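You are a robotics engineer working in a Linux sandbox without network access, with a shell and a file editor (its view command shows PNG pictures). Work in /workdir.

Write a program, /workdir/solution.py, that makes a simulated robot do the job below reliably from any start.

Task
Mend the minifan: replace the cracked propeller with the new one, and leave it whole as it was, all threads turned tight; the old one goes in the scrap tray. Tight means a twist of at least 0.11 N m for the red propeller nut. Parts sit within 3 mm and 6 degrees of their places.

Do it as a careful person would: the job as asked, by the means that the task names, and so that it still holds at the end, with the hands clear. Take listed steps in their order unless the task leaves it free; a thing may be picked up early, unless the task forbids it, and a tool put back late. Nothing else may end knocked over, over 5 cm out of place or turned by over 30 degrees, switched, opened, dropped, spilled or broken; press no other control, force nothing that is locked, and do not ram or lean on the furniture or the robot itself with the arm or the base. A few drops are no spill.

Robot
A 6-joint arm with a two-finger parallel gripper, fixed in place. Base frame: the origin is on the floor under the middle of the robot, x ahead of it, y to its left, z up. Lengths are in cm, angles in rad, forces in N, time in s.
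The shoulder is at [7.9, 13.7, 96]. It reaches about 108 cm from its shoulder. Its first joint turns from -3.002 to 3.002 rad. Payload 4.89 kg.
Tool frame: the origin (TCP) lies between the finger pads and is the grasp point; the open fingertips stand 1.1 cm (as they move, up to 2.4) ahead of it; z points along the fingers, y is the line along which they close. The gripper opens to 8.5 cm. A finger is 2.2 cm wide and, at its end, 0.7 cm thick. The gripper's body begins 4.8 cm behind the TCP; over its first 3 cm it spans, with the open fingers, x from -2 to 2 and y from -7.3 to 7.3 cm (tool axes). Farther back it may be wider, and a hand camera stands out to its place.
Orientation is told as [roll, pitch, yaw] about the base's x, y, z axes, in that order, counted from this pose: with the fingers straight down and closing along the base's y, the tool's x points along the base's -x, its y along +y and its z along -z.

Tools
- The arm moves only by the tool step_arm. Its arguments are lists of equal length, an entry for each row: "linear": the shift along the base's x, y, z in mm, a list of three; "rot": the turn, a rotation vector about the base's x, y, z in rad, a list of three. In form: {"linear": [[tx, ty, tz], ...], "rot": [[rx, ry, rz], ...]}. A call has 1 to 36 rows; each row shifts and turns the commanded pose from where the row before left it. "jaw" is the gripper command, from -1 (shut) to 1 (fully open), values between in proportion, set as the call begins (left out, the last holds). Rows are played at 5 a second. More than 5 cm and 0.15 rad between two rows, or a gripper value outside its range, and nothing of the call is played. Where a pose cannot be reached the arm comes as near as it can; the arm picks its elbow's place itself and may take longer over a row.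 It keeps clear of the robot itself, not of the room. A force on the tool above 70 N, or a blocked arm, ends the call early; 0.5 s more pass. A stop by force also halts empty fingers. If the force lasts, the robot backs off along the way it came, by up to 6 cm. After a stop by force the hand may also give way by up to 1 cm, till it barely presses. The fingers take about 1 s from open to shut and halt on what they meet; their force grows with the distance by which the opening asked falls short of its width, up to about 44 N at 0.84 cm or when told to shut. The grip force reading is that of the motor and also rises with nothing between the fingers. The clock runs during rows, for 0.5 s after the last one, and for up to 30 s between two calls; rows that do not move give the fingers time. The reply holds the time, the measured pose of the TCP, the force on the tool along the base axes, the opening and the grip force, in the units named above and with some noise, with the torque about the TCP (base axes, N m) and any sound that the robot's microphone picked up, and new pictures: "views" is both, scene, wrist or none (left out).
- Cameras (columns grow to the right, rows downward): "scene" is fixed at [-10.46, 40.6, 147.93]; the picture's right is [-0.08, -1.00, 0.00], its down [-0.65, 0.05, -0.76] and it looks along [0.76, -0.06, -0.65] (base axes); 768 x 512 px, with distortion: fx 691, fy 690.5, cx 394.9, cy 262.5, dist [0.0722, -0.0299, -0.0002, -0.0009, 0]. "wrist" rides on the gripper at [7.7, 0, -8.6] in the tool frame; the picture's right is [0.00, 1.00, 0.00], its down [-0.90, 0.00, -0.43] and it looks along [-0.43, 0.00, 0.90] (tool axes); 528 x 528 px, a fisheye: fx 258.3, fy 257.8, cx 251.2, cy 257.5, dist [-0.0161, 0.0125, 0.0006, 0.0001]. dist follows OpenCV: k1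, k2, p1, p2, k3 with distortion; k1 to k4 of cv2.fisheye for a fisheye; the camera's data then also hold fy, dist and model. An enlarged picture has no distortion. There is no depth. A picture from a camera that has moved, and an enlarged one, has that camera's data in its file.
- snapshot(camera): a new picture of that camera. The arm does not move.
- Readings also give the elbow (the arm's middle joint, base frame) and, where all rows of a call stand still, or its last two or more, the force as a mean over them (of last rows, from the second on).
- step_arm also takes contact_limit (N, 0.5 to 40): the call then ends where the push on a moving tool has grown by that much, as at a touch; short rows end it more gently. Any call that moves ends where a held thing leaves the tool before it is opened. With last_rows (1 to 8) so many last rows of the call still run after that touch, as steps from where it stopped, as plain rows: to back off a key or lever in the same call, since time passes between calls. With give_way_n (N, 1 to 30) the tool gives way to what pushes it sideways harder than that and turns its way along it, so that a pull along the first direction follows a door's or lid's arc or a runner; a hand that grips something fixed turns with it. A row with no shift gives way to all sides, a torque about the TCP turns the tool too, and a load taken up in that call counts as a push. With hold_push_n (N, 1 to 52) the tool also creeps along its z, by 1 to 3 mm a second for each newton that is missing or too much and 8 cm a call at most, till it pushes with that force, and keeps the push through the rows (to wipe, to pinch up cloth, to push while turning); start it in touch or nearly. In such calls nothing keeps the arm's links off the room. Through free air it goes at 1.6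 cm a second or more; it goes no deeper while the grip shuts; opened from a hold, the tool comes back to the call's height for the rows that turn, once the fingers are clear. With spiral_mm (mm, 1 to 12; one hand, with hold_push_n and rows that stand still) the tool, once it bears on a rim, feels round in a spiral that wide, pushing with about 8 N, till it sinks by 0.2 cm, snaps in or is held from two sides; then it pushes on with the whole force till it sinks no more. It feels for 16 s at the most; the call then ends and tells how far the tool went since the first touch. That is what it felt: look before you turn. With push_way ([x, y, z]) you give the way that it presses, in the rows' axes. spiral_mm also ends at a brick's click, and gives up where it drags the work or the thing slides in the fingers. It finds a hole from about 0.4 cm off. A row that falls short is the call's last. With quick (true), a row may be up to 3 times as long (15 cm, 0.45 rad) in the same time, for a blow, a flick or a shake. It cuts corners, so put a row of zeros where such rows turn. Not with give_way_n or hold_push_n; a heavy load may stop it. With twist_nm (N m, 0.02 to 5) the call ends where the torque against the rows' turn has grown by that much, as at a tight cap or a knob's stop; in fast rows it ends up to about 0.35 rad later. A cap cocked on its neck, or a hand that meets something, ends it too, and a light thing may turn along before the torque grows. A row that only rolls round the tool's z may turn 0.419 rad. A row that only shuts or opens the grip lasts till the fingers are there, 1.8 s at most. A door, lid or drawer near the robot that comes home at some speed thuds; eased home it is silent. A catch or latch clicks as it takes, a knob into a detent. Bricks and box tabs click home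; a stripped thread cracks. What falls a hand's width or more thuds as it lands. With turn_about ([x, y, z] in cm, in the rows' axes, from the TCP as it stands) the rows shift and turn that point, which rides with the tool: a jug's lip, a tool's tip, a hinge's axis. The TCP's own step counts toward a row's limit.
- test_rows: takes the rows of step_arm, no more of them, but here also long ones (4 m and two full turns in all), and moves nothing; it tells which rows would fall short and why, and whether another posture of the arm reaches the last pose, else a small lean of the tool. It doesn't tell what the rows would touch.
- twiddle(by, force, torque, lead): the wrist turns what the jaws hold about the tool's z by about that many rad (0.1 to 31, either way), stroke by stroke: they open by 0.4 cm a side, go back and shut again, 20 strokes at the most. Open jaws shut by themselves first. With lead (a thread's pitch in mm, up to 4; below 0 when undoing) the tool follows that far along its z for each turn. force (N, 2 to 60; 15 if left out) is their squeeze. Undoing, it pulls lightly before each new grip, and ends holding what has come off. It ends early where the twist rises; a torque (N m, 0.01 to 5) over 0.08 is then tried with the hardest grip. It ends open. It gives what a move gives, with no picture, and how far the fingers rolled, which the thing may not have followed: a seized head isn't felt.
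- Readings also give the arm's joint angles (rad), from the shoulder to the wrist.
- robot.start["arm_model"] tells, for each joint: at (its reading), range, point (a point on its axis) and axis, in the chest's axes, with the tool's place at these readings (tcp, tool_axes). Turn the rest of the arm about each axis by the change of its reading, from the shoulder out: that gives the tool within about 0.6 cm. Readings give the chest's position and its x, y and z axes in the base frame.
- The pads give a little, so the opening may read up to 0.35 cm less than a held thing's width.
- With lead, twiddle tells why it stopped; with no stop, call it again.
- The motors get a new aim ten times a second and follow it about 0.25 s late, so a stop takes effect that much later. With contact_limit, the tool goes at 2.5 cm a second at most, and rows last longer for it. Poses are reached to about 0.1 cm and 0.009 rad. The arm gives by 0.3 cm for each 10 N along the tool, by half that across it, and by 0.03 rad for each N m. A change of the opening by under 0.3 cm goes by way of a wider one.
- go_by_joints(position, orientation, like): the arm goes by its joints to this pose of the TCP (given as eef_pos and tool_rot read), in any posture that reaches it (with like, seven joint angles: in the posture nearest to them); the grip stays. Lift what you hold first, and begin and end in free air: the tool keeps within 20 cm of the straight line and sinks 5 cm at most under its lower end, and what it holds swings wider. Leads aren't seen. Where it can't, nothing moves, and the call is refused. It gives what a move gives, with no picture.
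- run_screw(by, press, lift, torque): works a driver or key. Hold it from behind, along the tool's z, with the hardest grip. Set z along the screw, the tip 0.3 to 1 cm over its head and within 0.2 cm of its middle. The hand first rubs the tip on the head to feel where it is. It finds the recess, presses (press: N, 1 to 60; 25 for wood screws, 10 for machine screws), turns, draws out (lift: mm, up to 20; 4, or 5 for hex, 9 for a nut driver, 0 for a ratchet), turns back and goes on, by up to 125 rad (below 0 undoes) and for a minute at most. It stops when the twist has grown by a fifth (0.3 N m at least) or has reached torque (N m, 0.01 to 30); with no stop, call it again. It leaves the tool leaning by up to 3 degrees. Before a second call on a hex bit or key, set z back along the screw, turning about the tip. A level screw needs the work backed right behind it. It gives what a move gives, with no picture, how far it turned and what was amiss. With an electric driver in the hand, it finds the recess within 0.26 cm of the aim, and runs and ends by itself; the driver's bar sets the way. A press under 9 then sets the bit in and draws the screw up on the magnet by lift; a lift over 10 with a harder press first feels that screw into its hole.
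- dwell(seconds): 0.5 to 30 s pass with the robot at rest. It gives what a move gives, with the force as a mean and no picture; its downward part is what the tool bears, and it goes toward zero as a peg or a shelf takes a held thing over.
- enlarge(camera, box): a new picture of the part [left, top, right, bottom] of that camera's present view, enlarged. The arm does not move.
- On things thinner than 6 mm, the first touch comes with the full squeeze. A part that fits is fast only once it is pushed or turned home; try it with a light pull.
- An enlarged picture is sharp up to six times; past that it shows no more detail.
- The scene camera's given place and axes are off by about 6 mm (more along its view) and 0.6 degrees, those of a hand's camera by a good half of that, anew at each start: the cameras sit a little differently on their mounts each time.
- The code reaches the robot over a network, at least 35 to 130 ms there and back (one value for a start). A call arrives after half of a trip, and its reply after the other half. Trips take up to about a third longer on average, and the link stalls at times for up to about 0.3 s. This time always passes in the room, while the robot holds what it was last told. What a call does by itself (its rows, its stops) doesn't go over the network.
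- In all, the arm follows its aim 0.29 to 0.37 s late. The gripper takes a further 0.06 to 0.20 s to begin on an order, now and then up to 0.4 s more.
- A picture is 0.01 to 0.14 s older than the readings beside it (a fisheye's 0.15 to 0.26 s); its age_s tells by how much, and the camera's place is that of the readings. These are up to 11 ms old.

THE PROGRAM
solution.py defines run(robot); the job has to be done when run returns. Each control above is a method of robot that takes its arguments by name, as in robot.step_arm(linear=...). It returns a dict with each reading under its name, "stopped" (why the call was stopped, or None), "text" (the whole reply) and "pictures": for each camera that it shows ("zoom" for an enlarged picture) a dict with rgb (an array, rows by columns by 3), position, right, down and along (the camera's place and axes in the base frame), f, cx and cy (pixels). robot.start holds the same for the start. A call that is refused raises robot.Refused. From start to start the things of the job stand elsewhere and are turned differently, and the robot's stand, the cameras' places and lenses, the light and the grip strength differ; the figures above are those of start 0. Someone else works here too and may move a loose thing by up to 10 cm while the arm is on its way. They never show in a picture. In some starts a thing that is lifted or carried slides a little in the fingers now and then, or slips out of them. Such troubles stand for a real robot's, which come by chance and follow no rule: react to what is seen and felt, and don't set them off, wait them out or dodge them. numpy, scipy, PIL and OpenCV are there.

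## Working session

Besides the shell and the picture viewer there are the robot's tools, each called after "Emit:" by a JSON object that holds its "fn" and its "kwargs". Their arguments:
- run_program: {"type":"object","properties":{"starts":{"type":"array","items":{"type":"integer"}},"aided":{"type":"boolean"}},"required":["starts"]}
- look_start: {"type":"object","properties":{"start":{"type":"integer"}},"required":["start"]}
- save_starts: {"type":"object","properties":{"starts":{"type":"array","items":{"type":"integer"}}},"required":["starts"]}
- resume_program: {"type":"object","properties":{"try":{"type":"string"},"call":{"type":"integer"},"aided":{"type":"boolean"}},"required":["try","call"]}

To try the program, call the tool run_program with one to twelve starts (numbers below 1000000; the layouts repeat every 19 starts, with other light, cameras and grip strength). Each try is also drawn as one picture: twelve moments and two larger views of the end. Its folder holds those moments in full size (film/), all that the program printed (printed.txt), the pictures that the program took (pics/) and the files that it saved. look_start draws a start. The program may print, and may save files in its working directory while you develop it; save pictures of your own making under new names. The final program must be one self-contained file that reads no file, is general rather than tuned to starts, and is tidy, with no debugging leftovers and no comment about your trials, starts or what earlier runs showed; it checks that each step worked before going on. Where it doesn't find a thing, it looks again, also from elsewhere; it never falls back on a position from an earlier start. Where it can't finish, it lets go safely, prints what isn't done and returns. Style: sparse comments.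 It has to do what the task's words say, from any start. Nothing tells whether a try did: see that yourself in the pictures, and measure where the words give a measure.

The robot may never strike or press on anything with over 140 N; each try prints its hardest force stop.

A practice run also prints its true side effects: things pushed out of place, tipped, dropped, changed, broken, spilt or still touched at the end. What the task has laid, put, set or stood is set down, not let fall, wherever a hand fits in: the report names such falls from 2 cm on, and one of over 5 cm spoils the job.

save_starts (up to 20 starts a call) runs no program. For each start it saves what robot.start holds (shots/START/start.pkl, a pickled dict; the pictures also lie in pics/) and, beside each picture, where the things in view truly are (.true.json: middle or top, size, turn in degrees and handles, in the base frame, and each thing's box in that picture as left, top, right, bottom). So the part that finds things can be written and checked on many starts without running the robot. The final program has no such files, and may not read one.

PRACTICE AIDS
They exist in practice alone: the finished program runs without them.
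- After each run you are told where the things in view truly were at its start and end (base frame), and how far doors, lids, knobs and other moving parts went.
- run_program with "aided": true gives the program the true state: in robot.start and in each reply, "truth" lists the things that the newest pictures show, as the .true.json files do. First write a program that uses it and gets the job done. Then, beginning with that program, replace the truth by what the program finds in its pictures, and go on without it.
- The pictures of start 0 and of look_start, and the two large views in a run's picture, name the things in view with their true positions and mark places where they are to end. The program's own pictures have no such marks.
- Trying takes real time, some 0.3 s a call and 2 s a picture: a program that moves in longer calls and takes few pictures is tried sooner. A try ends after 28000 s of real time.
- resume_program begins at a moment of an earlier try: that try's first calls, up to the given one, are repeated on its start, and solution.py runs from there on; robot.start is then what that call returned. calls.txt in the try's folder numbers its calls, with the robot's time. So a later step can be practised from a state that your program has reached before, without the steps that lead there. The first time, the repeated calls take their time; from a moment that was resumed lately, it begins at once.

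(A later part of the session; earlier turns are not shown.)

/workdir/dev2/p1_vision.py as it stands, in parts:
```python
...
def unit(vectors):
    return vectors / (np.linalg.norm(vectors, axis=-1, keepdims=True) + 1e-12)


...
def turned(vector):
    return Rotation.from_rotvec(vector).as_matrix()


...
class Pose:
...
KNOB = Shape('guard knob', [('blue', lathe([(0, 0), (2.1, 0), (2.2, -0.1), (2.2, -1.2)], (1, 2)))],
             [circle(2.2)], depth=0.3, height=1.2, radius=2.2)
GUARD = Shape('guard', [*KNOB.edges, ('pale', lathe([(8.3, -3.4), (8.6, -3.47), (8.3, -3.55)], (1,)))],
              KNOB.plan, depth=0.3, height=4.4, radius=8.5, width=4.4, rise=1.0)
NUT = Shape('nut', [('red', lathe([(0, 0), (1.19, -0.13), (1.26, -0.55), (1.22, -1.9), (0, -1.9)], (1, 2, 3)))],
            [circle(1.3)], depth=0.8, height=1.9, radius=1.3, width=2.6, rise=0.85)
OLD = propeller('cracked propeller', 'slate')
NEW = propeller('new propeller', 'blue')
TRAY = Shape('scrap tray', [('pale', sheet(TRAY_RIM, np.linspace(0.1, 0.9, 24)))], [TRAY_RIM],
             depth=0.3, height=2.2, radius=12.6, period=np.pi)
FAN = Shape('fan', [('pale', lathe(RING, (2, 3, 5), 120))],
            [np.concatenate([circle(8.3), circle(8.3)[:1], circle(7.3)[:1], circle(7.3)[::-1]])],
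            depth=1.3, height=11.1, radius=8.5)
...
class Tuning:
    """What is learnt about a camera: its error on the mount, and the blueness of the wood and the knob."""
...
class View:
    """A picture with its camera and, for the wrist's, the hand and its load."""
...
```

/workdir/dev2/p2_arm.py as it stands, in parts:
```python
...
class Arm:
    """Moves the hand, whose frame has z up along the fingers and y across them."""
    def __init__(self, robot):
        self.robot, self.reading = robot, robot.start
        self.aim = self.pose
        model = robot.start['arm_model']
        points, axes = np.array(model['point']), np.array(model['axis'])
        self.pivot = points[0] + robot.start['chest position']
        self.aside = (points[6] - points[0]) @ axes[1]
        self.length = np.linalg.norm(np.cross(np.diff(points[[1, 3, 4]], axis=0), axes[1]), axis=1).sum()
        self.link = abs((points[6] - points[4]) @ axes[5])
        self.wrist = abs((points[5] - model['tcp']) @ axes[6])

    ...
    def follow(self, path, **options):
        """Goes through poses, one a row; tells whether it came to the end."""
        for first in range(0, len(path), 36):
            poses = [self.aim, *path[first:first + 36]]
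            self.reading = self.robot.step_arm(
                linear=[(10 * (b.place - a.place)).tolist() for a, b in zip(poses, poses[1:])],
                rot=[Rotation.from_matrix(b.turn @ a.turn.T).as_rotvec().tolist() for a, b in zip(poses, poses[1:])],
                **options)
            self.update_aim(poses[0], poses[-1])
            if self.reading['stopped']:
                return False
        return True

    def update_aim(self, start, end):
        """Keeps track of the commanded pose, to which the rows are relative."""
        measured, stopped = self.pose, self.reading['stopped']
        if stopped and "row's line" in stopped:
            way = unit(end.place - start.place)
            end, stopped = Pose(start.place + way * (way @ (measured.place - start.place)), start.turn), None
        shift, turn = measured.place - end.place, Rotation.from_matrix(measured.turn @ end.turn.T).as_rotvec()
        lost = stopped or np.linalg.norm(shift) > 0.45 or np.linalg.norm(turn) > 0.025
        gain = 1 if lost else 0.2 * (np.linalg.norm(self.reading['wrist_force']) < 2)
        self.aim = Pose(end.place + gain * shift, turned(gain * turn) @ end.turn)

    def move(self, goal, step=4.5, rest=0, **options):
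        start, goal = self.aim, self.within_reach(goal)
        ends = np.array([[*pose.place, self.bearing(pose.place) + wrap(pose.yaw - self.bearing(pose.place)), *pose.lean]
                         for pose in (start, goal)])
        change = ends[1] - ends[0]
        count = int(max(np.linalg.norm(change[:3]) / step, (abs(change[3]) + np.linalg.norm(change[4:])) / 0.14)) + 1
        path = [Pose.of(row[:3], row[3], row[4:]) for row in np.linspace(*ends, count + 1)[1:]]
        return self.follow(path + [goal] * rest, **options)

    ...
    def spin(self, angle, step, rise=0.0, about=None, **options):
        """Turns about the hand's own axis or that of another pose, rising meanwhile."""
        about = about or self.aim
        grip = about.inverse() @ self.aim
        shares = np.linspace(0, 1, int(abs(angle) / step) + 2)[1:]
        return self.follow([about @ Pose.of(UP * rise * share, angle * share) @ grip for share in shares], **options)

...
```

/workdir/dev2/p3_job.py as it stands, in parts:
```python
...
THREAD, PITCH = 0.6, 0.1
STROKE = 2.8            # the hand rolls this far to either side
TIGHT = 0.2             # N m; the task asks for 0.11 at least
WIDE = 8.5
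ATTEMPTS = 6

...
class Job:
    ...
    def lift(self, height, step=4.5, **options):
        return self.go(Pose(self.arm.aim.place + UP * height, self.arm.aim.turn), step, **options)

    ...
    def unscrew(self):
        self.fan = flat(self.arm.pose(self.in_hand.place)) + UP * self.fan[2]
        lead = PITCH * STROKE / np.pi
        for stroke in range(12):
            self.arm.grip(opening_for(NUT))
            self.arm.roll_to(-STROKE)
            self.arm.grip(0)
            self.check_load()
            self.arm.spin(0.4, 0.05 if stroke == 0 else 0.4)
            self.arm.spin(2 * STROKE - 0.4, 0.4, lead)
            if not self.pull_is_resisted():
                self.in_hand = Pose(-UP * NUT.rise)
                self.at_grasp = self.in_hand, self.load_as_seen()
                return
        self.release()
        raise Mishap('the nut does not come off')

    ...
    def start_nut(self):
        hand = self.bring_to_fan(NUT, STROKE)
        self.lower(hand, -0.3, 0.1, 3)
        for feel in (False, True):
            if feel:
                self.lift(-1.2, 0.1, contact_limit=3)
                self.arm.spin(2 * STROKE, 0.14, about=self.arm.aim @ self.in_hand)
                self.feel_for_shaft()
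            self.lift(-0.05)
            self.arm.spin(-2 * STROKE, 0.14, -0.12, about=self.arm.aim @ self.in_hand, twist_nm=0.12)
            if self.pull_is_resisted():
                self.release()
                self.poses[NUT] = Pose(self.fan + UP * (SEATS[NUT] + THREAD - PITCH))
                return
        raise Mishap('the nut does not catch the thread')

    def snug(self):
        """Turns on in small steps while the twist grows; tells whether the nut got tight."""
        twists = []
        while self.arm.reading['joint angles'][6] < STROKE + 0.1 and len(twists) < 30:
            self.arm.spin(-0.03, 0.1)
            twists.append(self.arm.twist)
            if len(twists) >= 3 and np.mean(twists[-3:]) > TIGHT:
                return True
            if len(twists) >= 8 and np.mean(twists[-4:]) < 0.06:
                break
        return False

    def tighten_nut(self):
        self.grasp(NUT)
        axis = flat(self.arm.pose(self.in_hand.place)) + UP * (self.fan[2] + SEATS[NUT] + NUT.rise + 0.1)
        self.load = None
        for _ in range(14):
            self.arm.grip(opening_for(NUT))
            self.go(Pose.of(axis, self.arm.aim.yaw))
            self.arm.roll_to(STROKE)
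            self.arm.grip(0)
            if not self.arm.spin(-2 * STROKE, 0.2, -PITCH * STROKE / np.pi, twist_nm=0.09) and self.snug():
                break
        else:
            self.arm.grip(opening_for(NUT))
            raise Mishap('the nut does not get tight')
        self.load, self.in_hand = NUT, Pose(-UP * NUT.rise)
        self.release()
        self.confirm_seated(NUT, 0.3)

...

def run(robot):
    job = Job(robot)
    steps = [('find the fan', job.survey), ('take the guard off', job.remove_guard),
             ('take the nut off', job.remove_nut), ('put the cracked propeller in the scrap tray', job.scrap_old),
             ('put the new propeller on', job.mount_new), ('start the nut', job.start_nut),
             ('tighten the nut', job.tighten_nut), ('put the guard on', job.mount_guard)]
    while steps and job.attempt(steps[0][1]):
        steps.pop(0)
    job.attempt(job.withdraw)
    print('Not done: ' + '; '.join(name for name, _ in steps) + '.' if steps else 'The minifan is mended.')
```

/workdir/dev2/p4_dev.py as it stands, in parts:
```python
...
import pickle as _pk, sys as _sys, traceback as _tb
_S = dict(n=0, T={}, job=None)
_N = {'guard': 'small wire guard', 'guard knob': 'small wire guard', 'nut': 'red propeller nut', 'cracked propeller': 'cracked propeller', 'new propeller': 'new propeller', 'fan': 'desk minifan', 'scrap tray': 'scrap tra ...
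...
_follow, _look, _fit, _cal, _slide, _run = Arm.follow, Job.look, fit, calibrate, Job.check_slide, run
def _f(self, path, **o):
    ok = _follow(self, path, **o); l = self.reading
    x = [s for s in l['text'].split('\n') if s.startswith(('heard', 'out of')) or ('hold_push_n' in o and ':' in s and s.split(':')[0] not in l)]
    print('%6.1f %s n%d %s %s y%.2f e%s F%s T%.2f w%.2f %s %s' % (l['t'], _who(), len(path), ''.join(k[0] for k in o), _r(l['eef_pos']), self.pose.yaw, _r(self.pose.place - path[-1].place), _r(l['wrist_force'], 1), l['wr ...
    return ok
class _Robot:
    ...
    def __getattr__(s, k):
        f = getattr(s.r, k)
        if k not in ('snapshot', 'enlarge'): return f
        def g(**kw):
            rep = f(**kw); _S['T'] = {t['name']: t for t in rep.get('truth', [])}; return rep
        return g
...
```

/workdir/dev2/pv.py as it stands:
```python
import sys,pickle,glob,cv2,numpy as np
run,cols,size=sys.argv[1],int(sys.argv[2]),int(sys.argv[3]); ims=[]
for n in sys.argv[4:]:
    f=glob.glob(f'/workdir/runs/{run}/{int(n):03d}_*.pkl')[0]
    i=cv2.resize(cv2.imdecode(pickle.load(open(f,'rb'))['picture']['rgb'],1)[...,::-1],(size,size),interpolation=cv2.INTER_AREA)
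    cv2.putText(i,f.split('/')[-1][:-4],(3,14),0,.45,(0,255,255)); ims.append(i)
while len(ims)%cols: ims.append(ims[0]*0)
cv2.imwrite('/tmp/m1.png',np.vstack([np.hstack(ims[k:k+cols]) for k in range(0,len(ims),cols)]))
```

View /tmp/m1.png

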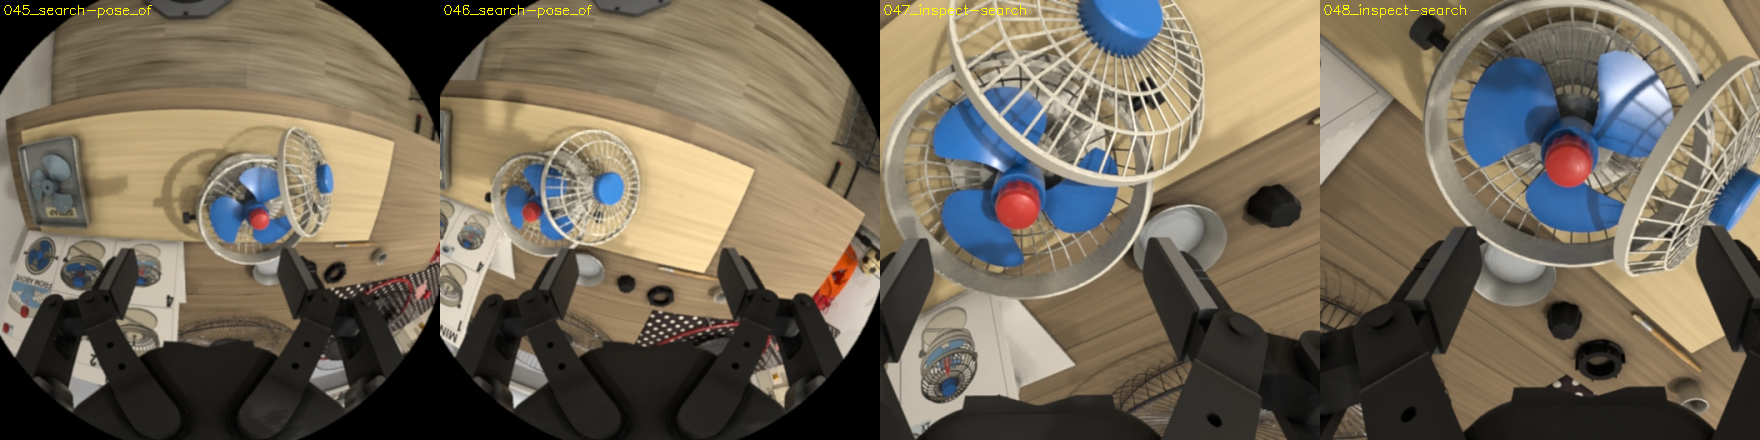

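```bash
cd /workdir; awk '$1>329 && $1<424' runs/011_start3/printed.txt | grep -E '^ *[0-9]+\.[0-9] ' | grep -v ' n1 j.*w4' | cut -c1-150; awk '$1>54 && $1<90' runs/011_start10/printed.txt | grep -E '^ *[0-9]+\.[0-9] ' | cut -c1-130; python dev2/pv.py 011_start3 4 440 40 43 46 47
```

```text
 333.2 travel<grasp n24 j [58.23,71.03,89.32] y0.78 e[-0.04,0.13,-0.04] F[-0.8,0.2,-1.1] T0.02 w4.17  
 334.3 grasp<tighten_nut n1  [58.15,70.95,88.49] y0.78 e[-0.03,0.05,-0.07] F[0.6,-0.5,0.5] T0.01 w4.17  
 336.0 grasp<tighten_nut n5 c [58.21,71.05,86.43] y0.78 e[0.03,0.15,0.07] F[1.0,0.1,0.0] T0.00 w4.17  
 337.5 grasp<tighten_nut n1 j [58.27,70.98,86.36] y0.78 e[0.08,0.05,-0.01] F[1.6,-2.7,-0.2] T0.00 w2.60  
 339.8 tighten_nut<<module> n1  [58.18,70.95,86.04] y0.78 e[-0.01,0.06,0.08] F[-0.3,0.8,0.9] T0.01 w4.14  
 342.1 roll_to<tighten_nut n8  [58.21,71.0,85.94] y-2.69 e[0.02,0.1,-0.03] F[0.0,-0.1,0.5] T0.00 w4.14  
 343.6 tighten_nut<<module> n1 j [58.22,70.93,85.94] y-2.70 e[0.03,0.01,-0.03] F[0.6,-2.6,1.6] T-0.01 w2.56  
 350.8 tighten_nut<<module> n28 t [58.22,70.92,85.83] y-2.02 e[0.03,-0.0,-0.05] F[0.2,0.4,-0.4] T-0.07 w2.56  
 354.0 tighten_nut<<module> n1  [58.2,70.92,85.97] y-2.02 e[0.01,0.03,0.01] F[-0.4,-0.1,-0.4] T-0.02 w4.27  
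 357.7 roll_to<tighten_nut n15  [58.21,70.87,86.01] y-2.69 e[0.02,-0.03,0.05] F[0.7,1.6,0.8] T-0.03 w4.27  
 359.4 tighten_nut<<module> n1 j [58.19,70.91,86.02] y-2.70 e[-0.0,0.02,0.05] F[-0.7,1.7,0.3] T0.01 w2.59  
 365.7 tighten_nut<<module> n28 t [58.18,70.85,85.94] y-2.02 e[-0.01,-0.05,0.05] F[0.5,-2.9,-0.4] T0.06 w2.59  
 367.9 tighten_nut<<module> n1  [58.18,70.86,86.04] y-2.01 e[-0.01,-0.03,0.08] F[-0.2,0.7,-0.7] T-0.01 w4.13  
 371.4 roll_to<tighten_nut n14  [58.09,70.83,86.01] y-2.70 e[-0.1,-0.06,0.04] F[-0.5,1.1,0.1] T0.01 w4.13  
 373.6 tighten_nut<<module> n1 j [58.08,70.84,86.03] y-2.70 e[-0.09,-0.04,0.05] F[0.9,-0.3,0.1] T0.00 w2.60  
 379.9 tighten_nut<<module> n28 t [58.07,70.85,85.97] y-2.02 e[-0.08,-0.02,0.07] F[-2.8,0.7,0.6] T-0.03 w2.60  
 382.1 tighten_nut<<module> n1  [58.23,70.86,86.02] y-2.02 e[0.04,-0.03,0.06] F[-0.3,0.1,0.5] T0.01 w4.17  
 385.8 roll_to<tighten_nut n15  [58.27,70.91,86.07] y-2.69 e[0.07,0.02,0.1] F[-0.5,0.3,-0.7] T0.01 w4.17  
 387.3 tighten_nut<<module> n1 j [58.15,70.98,86.15] y-2.69 e[-0.06,0.09,0.16] F[-0.6,2.4,0.5] T-0.03 w2.57  
 393.6 tighten_nut<<module> n28 t [58.16,71.04,86.07] y-2.02 e[-0.05,0.15,0.17] F[-2.4,0.6,0.2] T0.00 w2.57  
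 395.8 tighten_nut<<module> n1  [58.18,70.95,86.18] y-2.02 e[-0.01,0.06,0.22] F[0.1,0.6,0.5] T0.01 w4.24  
 399.6 roll_to<tighten_nut n15  [58.09,70.91,86.05] y-2.69 e[-0.1,0.01,0.05] F[0.1,-0.4,-0.1] T0.01 w4.24  
 401.9 tighten_nut<<module> n1 j [58.08,70.95,86.08] y-2.70 e[-0.09,0.04,0.07] F[-0.5,2.8,0.6] T-0.03 w2.55  
 409.1 tighten_nut<<module> n28 t [58.1,70.94,86.0] y-2.02 e[-0.07,0.03,0.08] F[-0.3,0.2,-2.1] T-0.03 w2.55  
 412.2 tighten_nut<<module> n1  [58.13,70.91,86.08] y-2.02 e[-0.06,0.02,0.12] F[0.1,0.3,0.0] T0.00 w4.24  
 415.7 roll_to<tighten_nut n14  [58.25,70.88,86.09] y-2.69 e[0.07,-0.02,0.11] F[-0.4,0.0,0.3] T0.01 w4.24  
 417.0 tighten_nut<<module> n1 j [58.21,70.98,86.12] y-2.69 e[0.02,0.09,0.12] F[-1.3,3.0,-0.2] T-0.02 w2.60  
 422.1 tighten_nut<<module> n28 t [58.15,70.87,86.04] y-0.63 e[-0.04,-0.02,0.13] F[0.0,0.0,-0.1] T-0.13 w2.60 row 23: the torque grew by the amount as
 423.1 snug<tighten_nut n1  [58.15,70.87,86.04] y-0.65 e[0.0,0.0,0.0] F[0.6,-0.8,0.8] T0.14 w2.60  
  55.0 travel<grasp n4 j [51.17,78.06,88.72] y0.89 e[-0.05,-0.08,-0.12] F[0.8,-0.6,-0.5] T-0.01 w4.17  
  56.0 grasp<fetch n1  [51.21,78.05,87.96] y0.89 e[0.02,-0.07,-0.08] F[-0.1,-0.1,-0.3] T0.03 w4.17  
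  57.8 grasp<fetch n5 c [51.19,78.17,85.88] y0.89 e[0.0,0.05,0.04] F[0.4,-0.2,0.4] T-0.02 w4.17  
  59.1 grasp<fetch n1 j [51.27,78.12,85.91] y0.90 e[0.08,-0.01,0.06] F[3.0,0.0,-0.4] T-0.03 w2.57  
  60.4 unscrew<fetch n1 j [51.15,78.12,85.9] y0.90 e[-0.04,-0.01,0.05] F[0.0,-0.8,0.3] T-0.02 w4.20  
  62.5 roll_to<unscrew n7  [51.18,78.11,85.81] y-1.90 e[-0.0,-0.02,-0.05] F[1.0,-0.2,-0.5] T0.01 w4.20  
  63.8 unscrew<fetch n1 j [51.26,78.09,85.81] y-1.90 e[0.08,-0.04,-0.04] F[2.2,0.2,-0.3] T0.04 w2.60  
  67.3 unscrew<fetch n9  [51.16,78.22,85.82] y-1.50 e[-0.02,0.09,-0.03] F[0.6,-0.2,-2.8] T-0.11 w2.60  
  70.6 unscrew<fetch n13  [51.08,78.12,85.91] y-2.58 e[-0.1,-0.01,-0.03] F[-0.9,-1.6,0.1] T0.00 w2.60  
  72.0 pull_is_resisted<unscrew n8 c [51.14,78.23,85.9] y-2.58 e[-0.02,0.11,-0.63] F[0.4,2.0,0.2] T0.03 w2.60 row 4: the force on 
  72.9 pull_is_resisted<unscrew n1  [51.15,78.24,85.9] y-2.58 e[-0.01,0.12,-0.03] F[-0.6,-1.4,0.7] T-0.02 w2.60  
  75.1 unscrew<fetch n1 j [51.15,78.24,85.9] y-2.58 e[-0.01,0.09,-0.03] F[-0.6,-0.3,-0.7] T-0.01 w4.22  
  78.8 roll_to<unscrew n15  [51.15,78.2,85.85] y-1.90 e[-0.01,0.03,-0.07] F[-0.6,0.8,-0.6] T0.01 w4.22  
  80.3 unscrew<fetch n1 j [51.16,78.2,85.87] y-1.90 e[0.0,0.03,-0.04] F[0.3,0.2,0.5] T-0.02 w2.57  
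  81.4 unscrew<fetch n2  [51.18,78.19,85.88] y-1.50 e[0.02,0.01,-0.02] F[4.3,1.9,0.8] T0.01 w2.57  
  84.7 unscrew<fetch n13  [51.05,78.2,85.95] y-2.59 e[-0.11,0.02,-0.04] F[-6.2,-2.3,-0.6] T-0.01 w2.57  
  86.1 pull_is_resisted<unscrew n8 c [51.1,78.21,85.96] y-2.58 e[-0.06,0.03,-0.63] F[-1.0,-1.9,-0.5] T0.03 w2.57 row 4: the force 
  87.0 pull_is_resisted<unscrew n1  [51.12,78.22,85.96] y-2.58 e[-0.04,0.04,-0.03] F[-1.5,-3.1,-1.5] T-0.02 w2.57  
  88.3 unscrew<fetch n1 j [51.19,78.2,86.05] y-2.58 e[0.03,0.02,0.06] F[-0.4,0.4,-0.4] T0.00 w4.22  
```

View /tmp/m1.png

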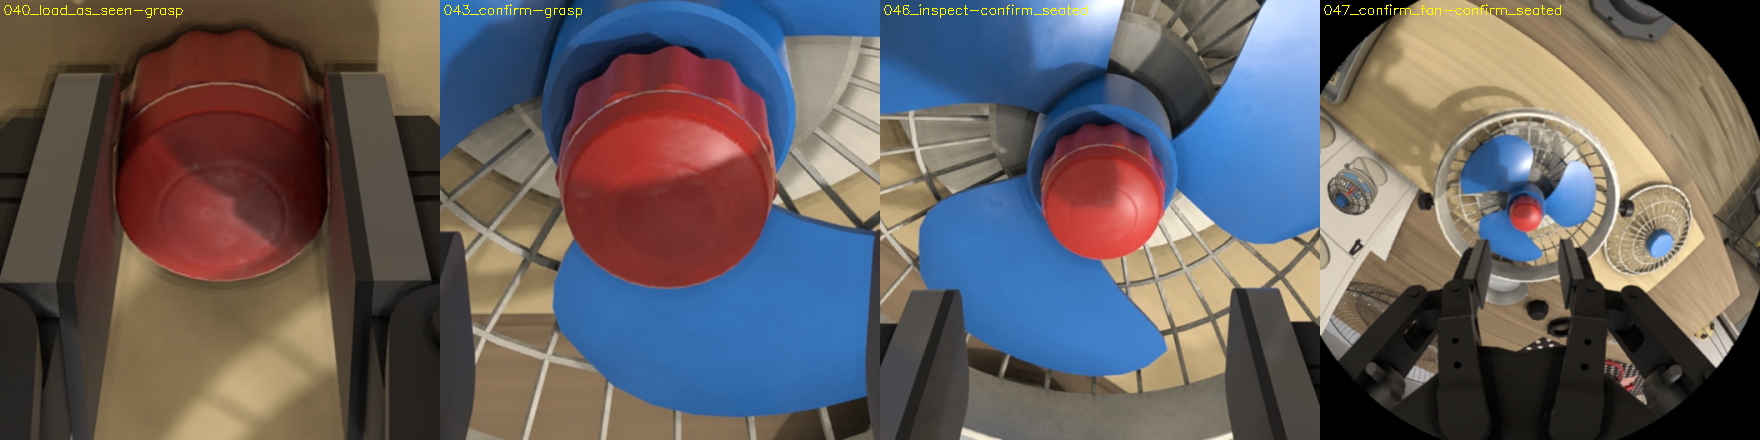

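```bash
cd /workdir/dev2
python - <<'E'
s=open('p2_arm.py').read()
a=s.index("    def update_aim"); b=s.index("    def move(")
s=s[:a]+'''    def update_aim(self, start, end, creeps):
        """Keeps track of the commanded pose, to which the rows are relative; the readings scatter about it."""
        measured, stopped = self.pose, self.reading['stopped'] or ''
        if "row's line" in stopped:
            way = unit(end.place - start.place)
            end, self.doubt = Pose(start.place + way * (way @ (measured.place - start.place)), start.turn), 0.5
        elif stopped or 'out of reach' in self.reading['text']:
            end, self.doubt = measured, 0.5
        elif creeps:
            end, self.doubt = Pose(end.place + end.axis * (end.axis @ (measured.place - end.place)), end.turn), 0.5
        elif self.width > 4 or np.linalg.norm(self.reading['wrist_force']) < 2:
            gain = self.doubt / (self.doubt + 1)
            turn = Rotation.from_matrix(measured.turn @ end.turn.T).as_rotvec()
            end = Pose(end.place + gain * (measured.place - end.place), turned(gain * turn) @ end.turn)
            self.doubt = gain + 0.01
        self.aim = end

'''+s[b:]
s=s.replace("self.update_aim(poses[0], poses[-1])","self.update_aim(poses[0], poses[-1], 'hold_push_n' in options)")
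s=s.replace("        self.aim = self.pose\n","        self.aim, self.doubt = self.pose, 1.0\n")
s=s.replace("elif self.width > 4 or np.linalg.norm","elif np.linalg.norm")
open('p2_arm.py','w').write(s)
s=open('p4_dev.py').read()
s=s.replace("""        if k not in ('snapshot', 'enlarge'): return f
        def g(**kw):
            rep = f(**kw); _S['T'] = {t['name']: t for t in rep.get('truth', [])}; return rep""","""        if k in ('start', 'Refused'): return f
        def g(**kw):
            _S['calls'] += 1
            rep = f(**kw)
            if k in ('snapshot', 'enlarge'): _S['T'] = {t['name']: t for t in rep.get('truth', [])}
            return rep""").replace("job=None)","job=None, calls=0)")
s=s[:s.index("def run(robot):")]+'''_SH = {x.name: x for x in (GUARD, NUT, OLD, NEW, TRAY, FAN, KNOB)}
def _enc(x):
    if isinstance(x, Pose): return ('@P', x.place.tolist(), x.turn.tolist())
    if isinstance(x, Shape): return ('@S', x.name)
    if isinstance(x, np.ndarray): return ('@A', x.tolist(), x.shape)
    if isinstance(x, np.generic): return x.item()
    if isinstance(x, dict): return ('@D', [(_enc(k), _enc(v)) for k, v in x.items() if k not in ('rgb', 'pictures', 'truth', 'robot', 'arm', 'tuning', 'first_view')])
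    if isinstance(x, (list, tuple, set)): return ('@L' if not isinstance(x, set) else '@E', [_enc(v) for v in x])
    return x
def _dec(x):
    if not isinstance(x, tuple): return x
    return {'@P': lambda: Pose(x[1], np.array(x[2])), '@S': lambda: _SH[x[1]], '@A': lambda: np.array(x[1]).reshape(x[2]), '@D': lambda: {_dec(k): _dec(v) for k, v in x[1]}, '@L': lambda: [_dec(v) for v in x[1]], '@E': lambda: {_dec(v) for v in x[1]}}[x[0]]()
def _save(job, name):
    open('state_%d_%s.txt' % (_S['calls'], name), 'w').write(repr(_enc([_S['calls'], job.__dict__, job.arm.__dict__, job.tuning.__dict__, job.first_view.picture, job.first_view.hand])))
    print('STATE', _S['calls'], name)
def _restore(robot, text):
    _S['calls'], j, a, t, pic, hand = _dec(text)
    job, arm = Job.__new__(Job), Arm.__new__(Arm); arm.doubt = 0.2
    job.__dict__.update(j); arm.__dict__.update(a); job.robot = arm.robot = robot; job.arm = arm; job.tuning = Tuning(**t)
    job.first_view = View(dict(pic, rgb=np.zeros((528, 528, 3), np.uint8)), job.tuning, hand)
    return job
_attempt = Job.attempt
def _a(self, step, *a):
    _save(self, step.__name__); return _attempt(self, step, *a)
Job.attempt = _a
_STATE = None
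def run(robot):
    try:
        if _STATE: _experiment(_restore(_Robot(robot), _STATE))
        else: _run(_Robot(robot))
    except Exception: print(_tb.format_exc()); raise
'''
s=s.replace("(l['stopped'] or '')[11:52]","(l['stopped'] or '')[11:(300 if 'spiral_mm' in o else 40)]")
open('p4_dev.py','w').write(s)
E
cat > build.sh <<'E'
# build.sh [final | statefile experiment.py]
cd /workdir/dev2
cat p1_vision.py p2_arm.py p3_job.py > core.py
if [ "$1" = final ]; then cp core.py ../solution.py; else cat core.py p4_dev.py > ../solution.py; fi
if [ -n "$2" ]; then (echo "_STATE = $(cat $1)"; cat $2) >> ../solution.py; fi
python -c "import ast;ast.parse(open('../solution.py').read())"; wc -l core.py
E
python - <<'E'
s=open('/workdir/dev2/p3_job.py').read()
s=s.replace("""            self.arm.spin(0.4, 0.05 if stroke == 0 else 0.4)
            self.arm.spin(2 * STROKE - 0.4, 0.4, lead)
""","""            if stroke == 0:
                self.arm.follow([self.arm.aim] * 3, hold_push_n=PRESS)
                self.arm.spin(0.8, 0.08, hold_push_n=PRESS)
                self.arm.spin(2 * STROKE - 0.8, 0.4, hold_push_n=1)
            else:
                self.arm.spin(2 * STROKE, 0.4, lead)
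""")
s=s.replace("WIDE = 8.5\n","PRESS = 12              # N; keeps the fan from turning along with the nut\nWIDE = 8.5\n")
s=s.replace("""            self.lift(-0.05)
            self.arm.spin(-2 * STROKE, 0.14, -0.12, about=self.arm.aim @ self.in_hand, twist_nm=0.12)
""","""            self.arm.spin(-2 * STROKE, 0.14, about=self.arm.aim @ self.in_hand, hold_push_n=4, twist_nm=0.12)
""")
s=s.replace("self.arm.spin(-0.03, 0.1)","self.arm.spin(-0.03, 0.1, hold_push_n=PRESS)").replace("np.mean(twists[-3:]) > TIGHT","np.median(twists[-3:]) > TIGHT")
s=s.replace("self.arm.spin(-2 * STROKE, 0.2, -PITCH * STROKE / np.pi, twist_nm=0.09)","self.arm.spin(-2 * STROKE, 0.2, hold_push_n=PRESS, twist_nm=0.09)")
open('/workdir/dev2/p3_job.py','w').write(s)
E
sh build.sh
```

```text
999 core.py
```

Emit:
{"fn": "run_program", "kwargs": {"starts": [4], "aided": true}}

```text
start 4: the program ran to its end; ended at 890 s after 658 calls; force stops 0; side effects: none; picture: runs/012_start4/film.png
truly, at the start (base frame, cm): new propeller middle [70.9, 39.0, 74.1], turned -55.0 degrees; red propeller nut middle [54.8, 53.4, 84.1], turned -45.0 degrees; small wire guard middle [54.8, 53.4, 85.0], turned -45.0 degrees; cracked propeller middle [54.7, 53.0, 81.9], turned -45.0 degrees; scrap tray top [81.0, 24.4, 73.3], turned -45.0 degrees
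truly, at the end (base frame, cm): new propeller middle [54.9, 53.4, 81.9], turned -89.0 degrees; red propeller nut middle [55.2, 53.6, 84.1], turned 34.0 degrees; small wire guard middle [55.2, 53.6, 85.0], turned -45.0 degrees; cracked propeller middle [80.7, 24.2, 74.5], turned -73.0 degrees; scrap tray top [81.0, 24.4, 73.3], turned -45.0 degrees; desk minifan middle [55.2, 53.6, 78.4], turned -46.0 degrees; repair board middle [58.4, 47.0, 72.4], turned -45.0 degrees; steel parts dish middle [60.8, 70.7, 73.3], turned -45.0 degrees
truly, parts that move: left table drawer slides from 0 (shut) to 300 (open) mm: 0 at the start, 0 to 0 on the way, 0 at the end; right table drawer slides from 0 (shut) to 300 (open) mm: 0 at the start, 0 to 0 on the way, 0 at the end; rim ring clip turns from 0 (shut) to 80 (open) degrees: 80 at the start, 80 to 80 on the way, 80 at the end
grasp<fetch n1  [39.08,69.93,80.38] y0.96 e[0.05,-0.02,-0.15] F[0.0,1.2,0.1] T0.02 w6.02  
 862.2 grasp<fetch n5 c [39.14,70.0,78.22] y0.96 e[0.11,0.05,-0.11] F[0.8,-0.3,-0.6] T0.02 w6.02  
 864.4 grasp<fetch n1 j [39.13,69.99,78.24] y0.96 e[0.08,0.03,-0.08] F[0.2,-0.2,-0.9] T0.00 w4.37  
  PIC 59 load_as_seen<grasp
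    fit load_as_seen<grasp guard [39.04,69.85,77.3] moved [-0.05,-0.07,-0.03] tilt 1.4 q 0.91 ERR [-0.06,-0.05,0.0] truetilt 0
 866.4 fetch<bring_to_fan n5  [38.99,69.95,91.01] y0.96 e[-0.07,-0.01,-0.32] F[0.2,0.0,-1.2] T0.03 w4.37  
 868.1 travel<bring_to_fan n5  [46.44,65.12,91.13] y0.84 e[-0.08,-0.01,-0.2] F[-0.2,-0.1,0.3] T0.04 w4.37  
  PIC 60 confirm_fan<bring_to_fan
    fit confirm_fan<bring_to_fan fan [55.13,53.51,84.03] moved [-0.08,-0.0,0.0] tilt 0.0 q 0.80 ERR [-0.07,-0.09,0.03] truetilt 0
 870.5 travel<bring_to_fan n7  [55.28,53.62,90.93] y0.64 e[0.01,0.05,-0.11] F[0.3,0.6,-1.9] T-0.01 w4.37  
  PIC 61 load_as_seen<check_slide
    fit load_as_seen<check_slide guard [55.15,53.52,90.01] moved [-0.06,-0.05,-0.01] tilt 1.2 q 0.92 ERR [-0.05,0.02,0.01] truetilt 0
    SLIDE guard [-0.08,0.0,-0.89] tilt 0.0 was [-0.08,0.0,-0.91] true [-0.13,-0.05,-0.93] 0
 872.2 travel<bring_to_fan n4  [55.27,53.63,90.93] y0.65 e[0.0,0.06,-0.09] F[0.1,0.3,-1.5] T-0.01 w4.37  
 877.7 lower<mount_guard n24 c [55.26,53.64,88.15] y0.65 e[-0.01,0.07,0.63] F[-0.3,-1.3,0.1] T0.05 w4.37 row 24: the force on the tool heard: snap
 879.1 release<mount_guard n1 j [55.37,53.64,88.13] y0.65 e[0.1,0.07,-0.02] F[0.0,0.0,0.0] T0.00 w6.06  
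 880.6 release<mount_guard n4  [55.45,53.65,91.06] y0.65 e[0.14,0.05,-0.08] F[-0.1,0.3,-0.5] T0.06 w6.06  
 883.2 travel<inspect n9  [55.2,53.5,93.19] y-0.06 e[-0.01,-0.02,-0.04] F[0.3,0.0,0.6] T-0.03 w6.06  
  PIC 62 inspect<confirm_seated
 887.0 travel<inspect n14  [55.21,53.54,93.2] y1.34 e[0.0,0.02,-0.03] F[1.1,0.1,-0.5] T-0.03 w6.06  
  PIC 63 inspect<confirm_seated
    fit inspect<confirm_seated guard [55.21,53.55,87.15] moved [0.01,0.03,-0.08] tilt 0.0 q 0.87 ERR [0.01,-0.05,-0.05] truetilt 0
    fit inspect<confirm_seated guard [55.19,53.53,87.16] moved [-0.03,-0.02,0.01] tilt 0.7 q 0.86 ERR [-0.01,-0.07,-0.04] truetilt 0
  PIC 64 confirm_fan<confirm_seated
    fit confirm_fan<confirm_seated fan [55.19,53.48,84.03] moved [-0.01,-0.04,0.0] tilt 0.0 q 0.55 ERR [-0.01,-0.12,0.03] truetilt 0
STATE 657 withdraw
 890.0 travel<withdraw n9 j [43.17,44.5,103.24] y0.64 e[-0.01,0.0,-0.09] F[0.1,0.2,0.1] T0.00 w8.52  
The minifan is mended.
```

```bash
cd /workdir; grep -E 'STATE|Trying|heard' runs/012_start4/printed.txt | cut -c1-150; awk '$1>55 && $1<82' runs/012_start4/printed.txt | grep -E '^ *[0-9]+\.[0-9] ' | cut -c1-140; sed -n '/STATE.*start_nut/,$p' runs/012_start4/printed.txt | grep -E '^ *[0-9]+\.[0-9] ' | grep -E 'nut' | cut -c1-150 | head -60
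```

```text
STATE 0 survey
STATE 18 remove_guard
  39.9 fetch<put_aside n3  [54.84,53.45,89.74] y0.64 e[-0.0,0.05,-0.08] F[0.1,0.9,-0.5] T0.03 w4.35  heard: pop
STATE 35 remove_nut
STATE 102 scrap_old
STATE 121 mount_new
Trying again: the new propeller is not where it was.
Trying again: the new propeller does not slide onto the shaft.
Trying again: the new propeller does not slide onto the shaft.
STATE 181 start_nut
STATE 202 tighten_nut
Trying again: the nut does not get tight.
STATE 636 mount_guard
 877.7 lower<mount_guard n24 c [55.26,53.64,88.15] y0.65 e[-0.01,0.07,0.63] F[-0.3,-1.3,0.1] T0.05 w4.37 row 24: the force on the tool heard: snap
STATE 657 withdraw
  56.7 travel<grasp n7 j [54.96,53.44,91.31] y0.65 e[0.12,0.02,-0.02] F[-0.3,0.9,-0.8] T0.01 w4.24  
  58.3 travel<grasp n4 j [54.84,53.47,88.81] y0.65 e[-0.0,0.05,-0.07] F[-0.1,-0.3,-0.7] T-0.01 w4.24  
  59.5 grasp<fetch n1  [54.77,53.47,88.04] y0.65 e[-0.04,0.07,-0.04] F[0.3,0.1,0.7] T-0.01 w4.24  
  61.2 grasp<fetch n5 c [54.79,53.48,85.92] y0.65 e[-0.02,0.08,0.04] F[-0.1,-0.1,-0.2] T0.02 w4.24  
  62.8 grasp<fetch n1 j [54.83,53.43,85.93] y0.64 e[0.02,0.02,0.04] F[1.0,-1.9,-0.1] T0.09 w2.56  
  64.4 unscrew<fetch n1 j [54.72,53.42,85.93] y0.64 e[-0.09,0.01,0.04] F[0.7,0.7,-0.2] T0.01 w4.16  
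  66.5 roll_to<unscrew n7  [54.75,53.38,85.93] y-2.15 e[-0.05,-0.04,0.04] F[0.3,0.0,0.3] T-0.01 w4.16  
  68.1 unscrew<fetch n1 j [54.78,53.37,85.95] y-2.15 e[-0.01,-0.04,0.05] F[1.3,-0.9,1.1] T0.10 w2.57  
  69.5 unscrew<fetch n3 h [54.79,53.38,85.94] y-2.15 e[-0.0,-0.03,0.04] F[-1.2,-1.6,12.3] T0.19 w2.57  
  72.5 unscrew<fetch n11 h [54.8,53.39,85.93] y-1.35 e[0.01,-0.02,-0.01] F[-1.5,-2.1,12.3] T-0.01 w2.57  
  76.0 unscrew<fetch n12 h [54.78,53.38,86.01] y-2.84 e[-0.01,-0.03,0.08] F[0.5,0.8,3.3] T0.00 w2.57  
  77.5 pull_is_resisted<unscrew n8 c [54.78,53.38,86.01] y-2.83 e[-0.01,-0.03,-0.6] F[0.6,0.9,-0.1] T0.04 w2.57 row 4: the force on the tool
  78.5 pull_is_resisted<unscrew n1  [54.77,53.37,86.01] y-2.84 e[-0.02,-0.04,0.0] F[-0.6,2.6,-0.7] T0.01 w2.57  
  79.8 unscrew<fetch n1 j [54.78,53.29,86.0] y-2.84 e[-0.01,-0.12,-0.01] F[0.6,-0.5,-0.5] T0.02 w4.26  
 331.1 lower<start_nut n24 c [54.93,53.45,86.46] y-2.84 e[0.01,0.06,0.9] F[1.8,1.3,-1.1] T0.02 w2.56 row 17: the force on the tool 
 340.6 start_nut<<module> n40 ht [54.93,53.42,86.39] y-2.15 e[-0.01,0.05,-0.07] F[0.6,3.2,3.9] T0.02 w2.56  
 342.1 pull_is_resisted<start_nut n8 c [54.94,53.41,86.39] y-2.15 e[-0.0,0.04,-0.6] F[0.1,0.5,0.6] T0.00 w2.56 row 5: the force on the tool  
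 343.1 pull_is_resisted<start_nut n1  [54.93,53.41,86.39] y-2.15 e[-0.01,0.04,-0.0] F[0.3,-1.2,-0.2] T0.00 w2.56  
 344.5 release<start_nut n1 j [54.93,53.41,86.39] y-2.15 e[-0.01,0.03,-0.0] F[-0.1,0.7,0.3] T0.00 w4.26  
 346.1 release<start_nut n4  [54.94,53.41,89.37] y-2.15 e[0.0,0.02,-0.02] F[0.1,0.5,0.3] T-0.03 w4.26  
 352.6 grasp<tighten_nut n1  [54.9,53.4,88.54] y0.64 e[-0.06,-0.05,-0.04] F[-0.4,0.4,-0.2] T0.00 w4.26  
 354.4 grasp<tighten_nut n5 c [54.92,53.33,86.36] y0.64 e[-0.04,-0.12,-0.02] F[0.3,-0.4,0.5] T-0.01 w4.26  
 355.8 grasp<tighten_nut n1 j [54.89,53.37,86.36] y0.64 e[-0.06,-0.07,-0.02] F[-1.3,1.6,0.2] T0.00 w2.56  
 357.3 tighten_nut<<module> n1 j [54.95,53.34,86.37] y0.64 e[-0.0,-0.1,-0.01] F[0.3,-0.7,-0.1] T-0.01 w4.18  
 358.3 tighten_nut<<module> n1  [54.95,53.34,85.97] y0.64 e[-0.02,-0.1,-0.01] F[0.1,0.2,0.0] T0.01 w4.18  
 360.5 roll_to<tighten_nut n7  [54.87,53.45,86.03] y-2.85 e[-0.1,0.02,0.05] F[0.6,-0.1,0.2] T-0.01 w4.18  
 361.9 tighten_nut<<module> n1 j [54.88,53.43,86.05] y-2.84 e[-0.08,0.0,0.06] F[0.7,-0.9,-0.3] T0.02 w2.60  
 368.2 tighten_nut<<module> n28 ht [54.92,53.37,85.96] y-2.16 e[-0.03,-0.06,-0.03] F[0.9,-1.7,11.3] T0.01 w2.60  
 370.1 tighten_nut<<module> n1 j [54.92,53.37,85.96] y-2.16 e[-0.03,-0.06,0.0] F[0.0,0.1,0.1] T0.04 w4.17  
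 371.0 tighten_nut<<module> n1  [54.9,53.49,85.36] y-2.16 e[-0.07,0.05,-0.62] F[-0.5,-0.6,0.1] T0.01 w4.17  
 374.8 roll_to<tighten_nut n15  [54.85,53.48,85.36] y-2.84 e[-0.1,0.03,-0.46] F[-0.4,-0.1,0.5] T0.03 w4.17  
 376.4 tighten_nut<<module> n1 j [54.89,53.44,85.46] y-2.84 e[-0.04,-0.02,-0.27] F[-0.2,-1.5,2.2] T-0.03 w2.56  
 378.6 tighten_nut<<module> n28 ht [54.89,53.49,85.45] y2.50 e[-0.04,0.03,-0.28] F[0.7,0.7,1.3] T-0.06 w2.56 row 6: the torque grew by the 
 379.6 snug<tighten_nut n1 h [54.9,53.49,85.44] y2.48 e[0.01,0.0,-0.01] F[-1.5,-1.7,10.0] T0.04 w2.56  
 380.5 snug<tighten_nut n1 h [54.9,53.49,85.44] y2.45 e[0.01,0.0,0.0] F[-2.7,-2.1,12.4] T0.07 w2.56  
 381.5 snug<tighten_nut n1 h [54.9,53.49,85.44] y2.42 e[0.01,0.0,0.0] F[-1.8,-2.0,12.0] T0.07 w2.56  
 382.5 snug<tighten_nut n1 h [54.92,53.49,85.46] y2.39 e[0.03,0.0,0.02] F[-1.7,-0.7,12.2] T0.04 w2.56  
 383.5 snug<tighten_nut n1 h [54.93,53.49,85.46] y2.36 e[0.04,-0.0,0.0] F[-1.1,-1.0,12.7] T0.07 w2.56  
 384.4 snug<tighten_nut n1 h [54.93,53.49,85.46] y2.33 e[0.04,-0.0,0.0] F[-1.8,-1.4,13.4] T0.06 w2.56  
 385.4 snug<tighten_nut n1 h [54.93,53.5,85.46] y2.30 e[0.04,0.01,0.0] F[-2.4,-1.2,12.6] T0.11 w2.56  
 386.4 snug<tighten_nut n1 h [54.94,53.5,85.46] y2.27 e[0.05,0.01,0.0] F[-2.1,-1.4,13.1] T0.09 w2.56  
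 387.4 snug<tighten_nut n1 h [54.94,53.5,85.46] y2.24 e[0.05,0.01,0.0] F[-2.7,-1.5,13.6] T0.10 w2.56  
 388.4 snug<tighten_nut n1 h [54.94,53.51,85.46] y2.21 e[0.05,0.02,0.0] F[-1.9,-0.5,12.3] T0.11 w2.56  
 389.4 snug<tighten_nut n1 h [54.94,53.51,85.46] y2.18 e[0.05,0.02,0.0] F[-2.7,-1.3,12.2] T0.12 w2.56  
 390.3 snug<tighten_nut n1 h [54.95,53.51,85.46] y2.15 e[0.06,0.02,0.0] F[-1.3,-0.9,9.9] T0.08 w2.56  
 391.3 snug<tighten_nut n1 h [54.95,53.51,85.46] y2.12 e[0.06,0.02,0.0] F[-2.7,-1.0,11.9] T0.08 w2.56  
 392.3 snug<tighten_nut n1 h [54.95,53.52,85.46] y2.09 e[0.06,0.03,0.0] F[-1.9,-0.4,11.4] T0.09 w2.56  
 393.4 snug<tighten_nut n1 h [54.96,53.52,85.46] y2.06 e[0.07,0.03,0.0] F[-2.4,-1.0,12.2] T0.08 w2.56  
 394.4 snug<tighten_nut n1 h [54.96,53.52,85.46] y2.03 e[0.07,0.03,0.0] F[-1.8,-1.0,11.9] T0.05 w2.56  
 395.3 snug<tighten_nut n1 h [54.96,53.52,85.46] y2.00 e[0.07,0.03,0.0] F[-1.5,-1.7,10.5] T0.11 w2.56  
 396.3 snug<tighten_nut n1 h [54.97,53.52,85.46] y1.97 e[0.08,0.03,0.0] F[-1.4,-1.1,12.5] T0.11 w2.56  
 397.3 snug<tighten_nut n1 h [54.97,53.52,85.46] y1.94 e[0.08,0.03,0.0] F[-1.8,0.4,13.7] T0.10 w2.56  
 398.3 snug<tighten_nut n1 h [54.97,53.52,85.46] y1.91 e[0.08,0.03,0.0] F[-1.8,-2.2,12.5] T0.12 w2.56  
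 399.2 snug<tighten_nut n1 h [54.95,53.53,85.45] y1.88 e[0.06,0.04,-0.01] F[-1.8,-0.7,11.0] T0.12 w2.56  
 400.2 snug<tighten_nut n1 h [54.95,53.53,85.45] y1.85 e[0.06,0.04,0.0] F[-1.4,-1.3,12.0] T0.12 w2.56  
 401.2 snug<tighten_nut n1 h [54.95,53.53,85.45] y1.82 e[0.06,0.04,0.0] F[-1.6,-1.2,11.8] T0.09 w2.56  
 402.2 snug<tighten_nut n1 h [54.95,53.53,85.45] y1.79 e[0.06,0.04,0.0] F[0.7,-0.6,11.4] T0.13 w2.56  
 403.2 snug<tighten_nut n1 h [54.95,53.53,85.45] y1.76 e[0.06,0.04,0.0] F[0.8,-0.6,11.5] T0.11 w2.56  
 404.1 snug<tighten_nut n1 h [54.95,53.53,85.45] y1.73 e[0.06,0.04,0.0] F[0.5,-0.8,12.0] T0.13 w2.56  
 405.1 snug<tighten_nut n1 h [54.95,53.53,85.45] y1.70 e[0.06,0.04,0.0] F[1.9,-0.3,13.2] T0.11 w2.56  
 406.1 snug<tighten_nut n1 h [54.95,53.53,85.45] y1.67 e[0.06,0.04,0.0] F[1.5,-0.7,11.9] T0.11 w2.56  
 407.1 snug<tighten_nut n1 h [54.95,53.54,85.45] y1.64 e[0.06,0.05,0.0] F[1.1,-0.5,12.1] T0.11 w2.56  
 408.1 snug<tighten_nut n1 h [54.95,53.54,85.45] y1.61 e[0.06,0.05,0.0] F[0.4,-0.3,11.9] T0.12 w2.56  
 409.8 tighten_nut<<module> n1 j [54.96,53.53,85.44] y1.61 e[0.07,0.04,-0.01] F[-0.6,0.0,-0.7] T-0.05 w4.22  
 410.8 tighten_nut<<module> n1  [54.95,53.44,85.35] y1.62 e[-0.02,0.0,-0.63] F[0.7,0.2,0.9] T0.02 w4.22  
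 412.6 roll_to<tighten_nut n5  [54.91,53.44,85.36] y-2.84 e[-0.06,0.0,-0.46] F[-0.8,0.0,0.0] T0.02 w4.22  
 414.2 tighten_nut<<module> n1 j [54.94,53.46,85.48] y-2.84 e[-0.01,0.02,-0.24] F[0.2,1.2,2.5] T0.02 w2.56  
 416.6 tighten_nut<<module> n28 ht [54.95,53.51,85.5] y2.17 e[-0.0,0.07,-0.22] F[0.4,0.6,1.4] T-0.09 w2.56 row 7: the torque grew by the 
 417.5 snug<tighten_nut n1 h [54.95,53.51,85.49] y2.15 e[0.0,0.0,-0.01] F[-2.4,-1.6,10.8] T0.11 w2.56  
 418.5 snug<tighten_nut n1 h [54.95,53.51,85.49] y2.12 e[0.0,-0.0,-0.0] F[-1.8,-2.3,13.3] T0.14 w2.56  
 419.5 snug<tighten_nut n1 h [54.95,53.51,85.49] y2.09 e[0.0,-0.0,-0.0] F[-1.6,-0.2,8.8] T0.06 w2.56  
 420.5 snug<tighten_nut n1 h [54.96,53.51,85.49] y2.06 e[0.01,-0.0,-0.0] F[-2.3,-2.6,13.9] T0.11 w2.56  
 421.5 snug<tighten_nut n1 h [54.96,53.52,85.49] y2.03 e[0.01,0.01,-0.0] F[-3.2,-2.2,12.1] T0.08 w2.56  
 422.4 snug<tighten_nut n1 h [54.96,53.52,85.49] y2.00 e[0.01,0.01,-0.0] F[-2.1,-0.7,10.3] T0.10 w2.56  
```

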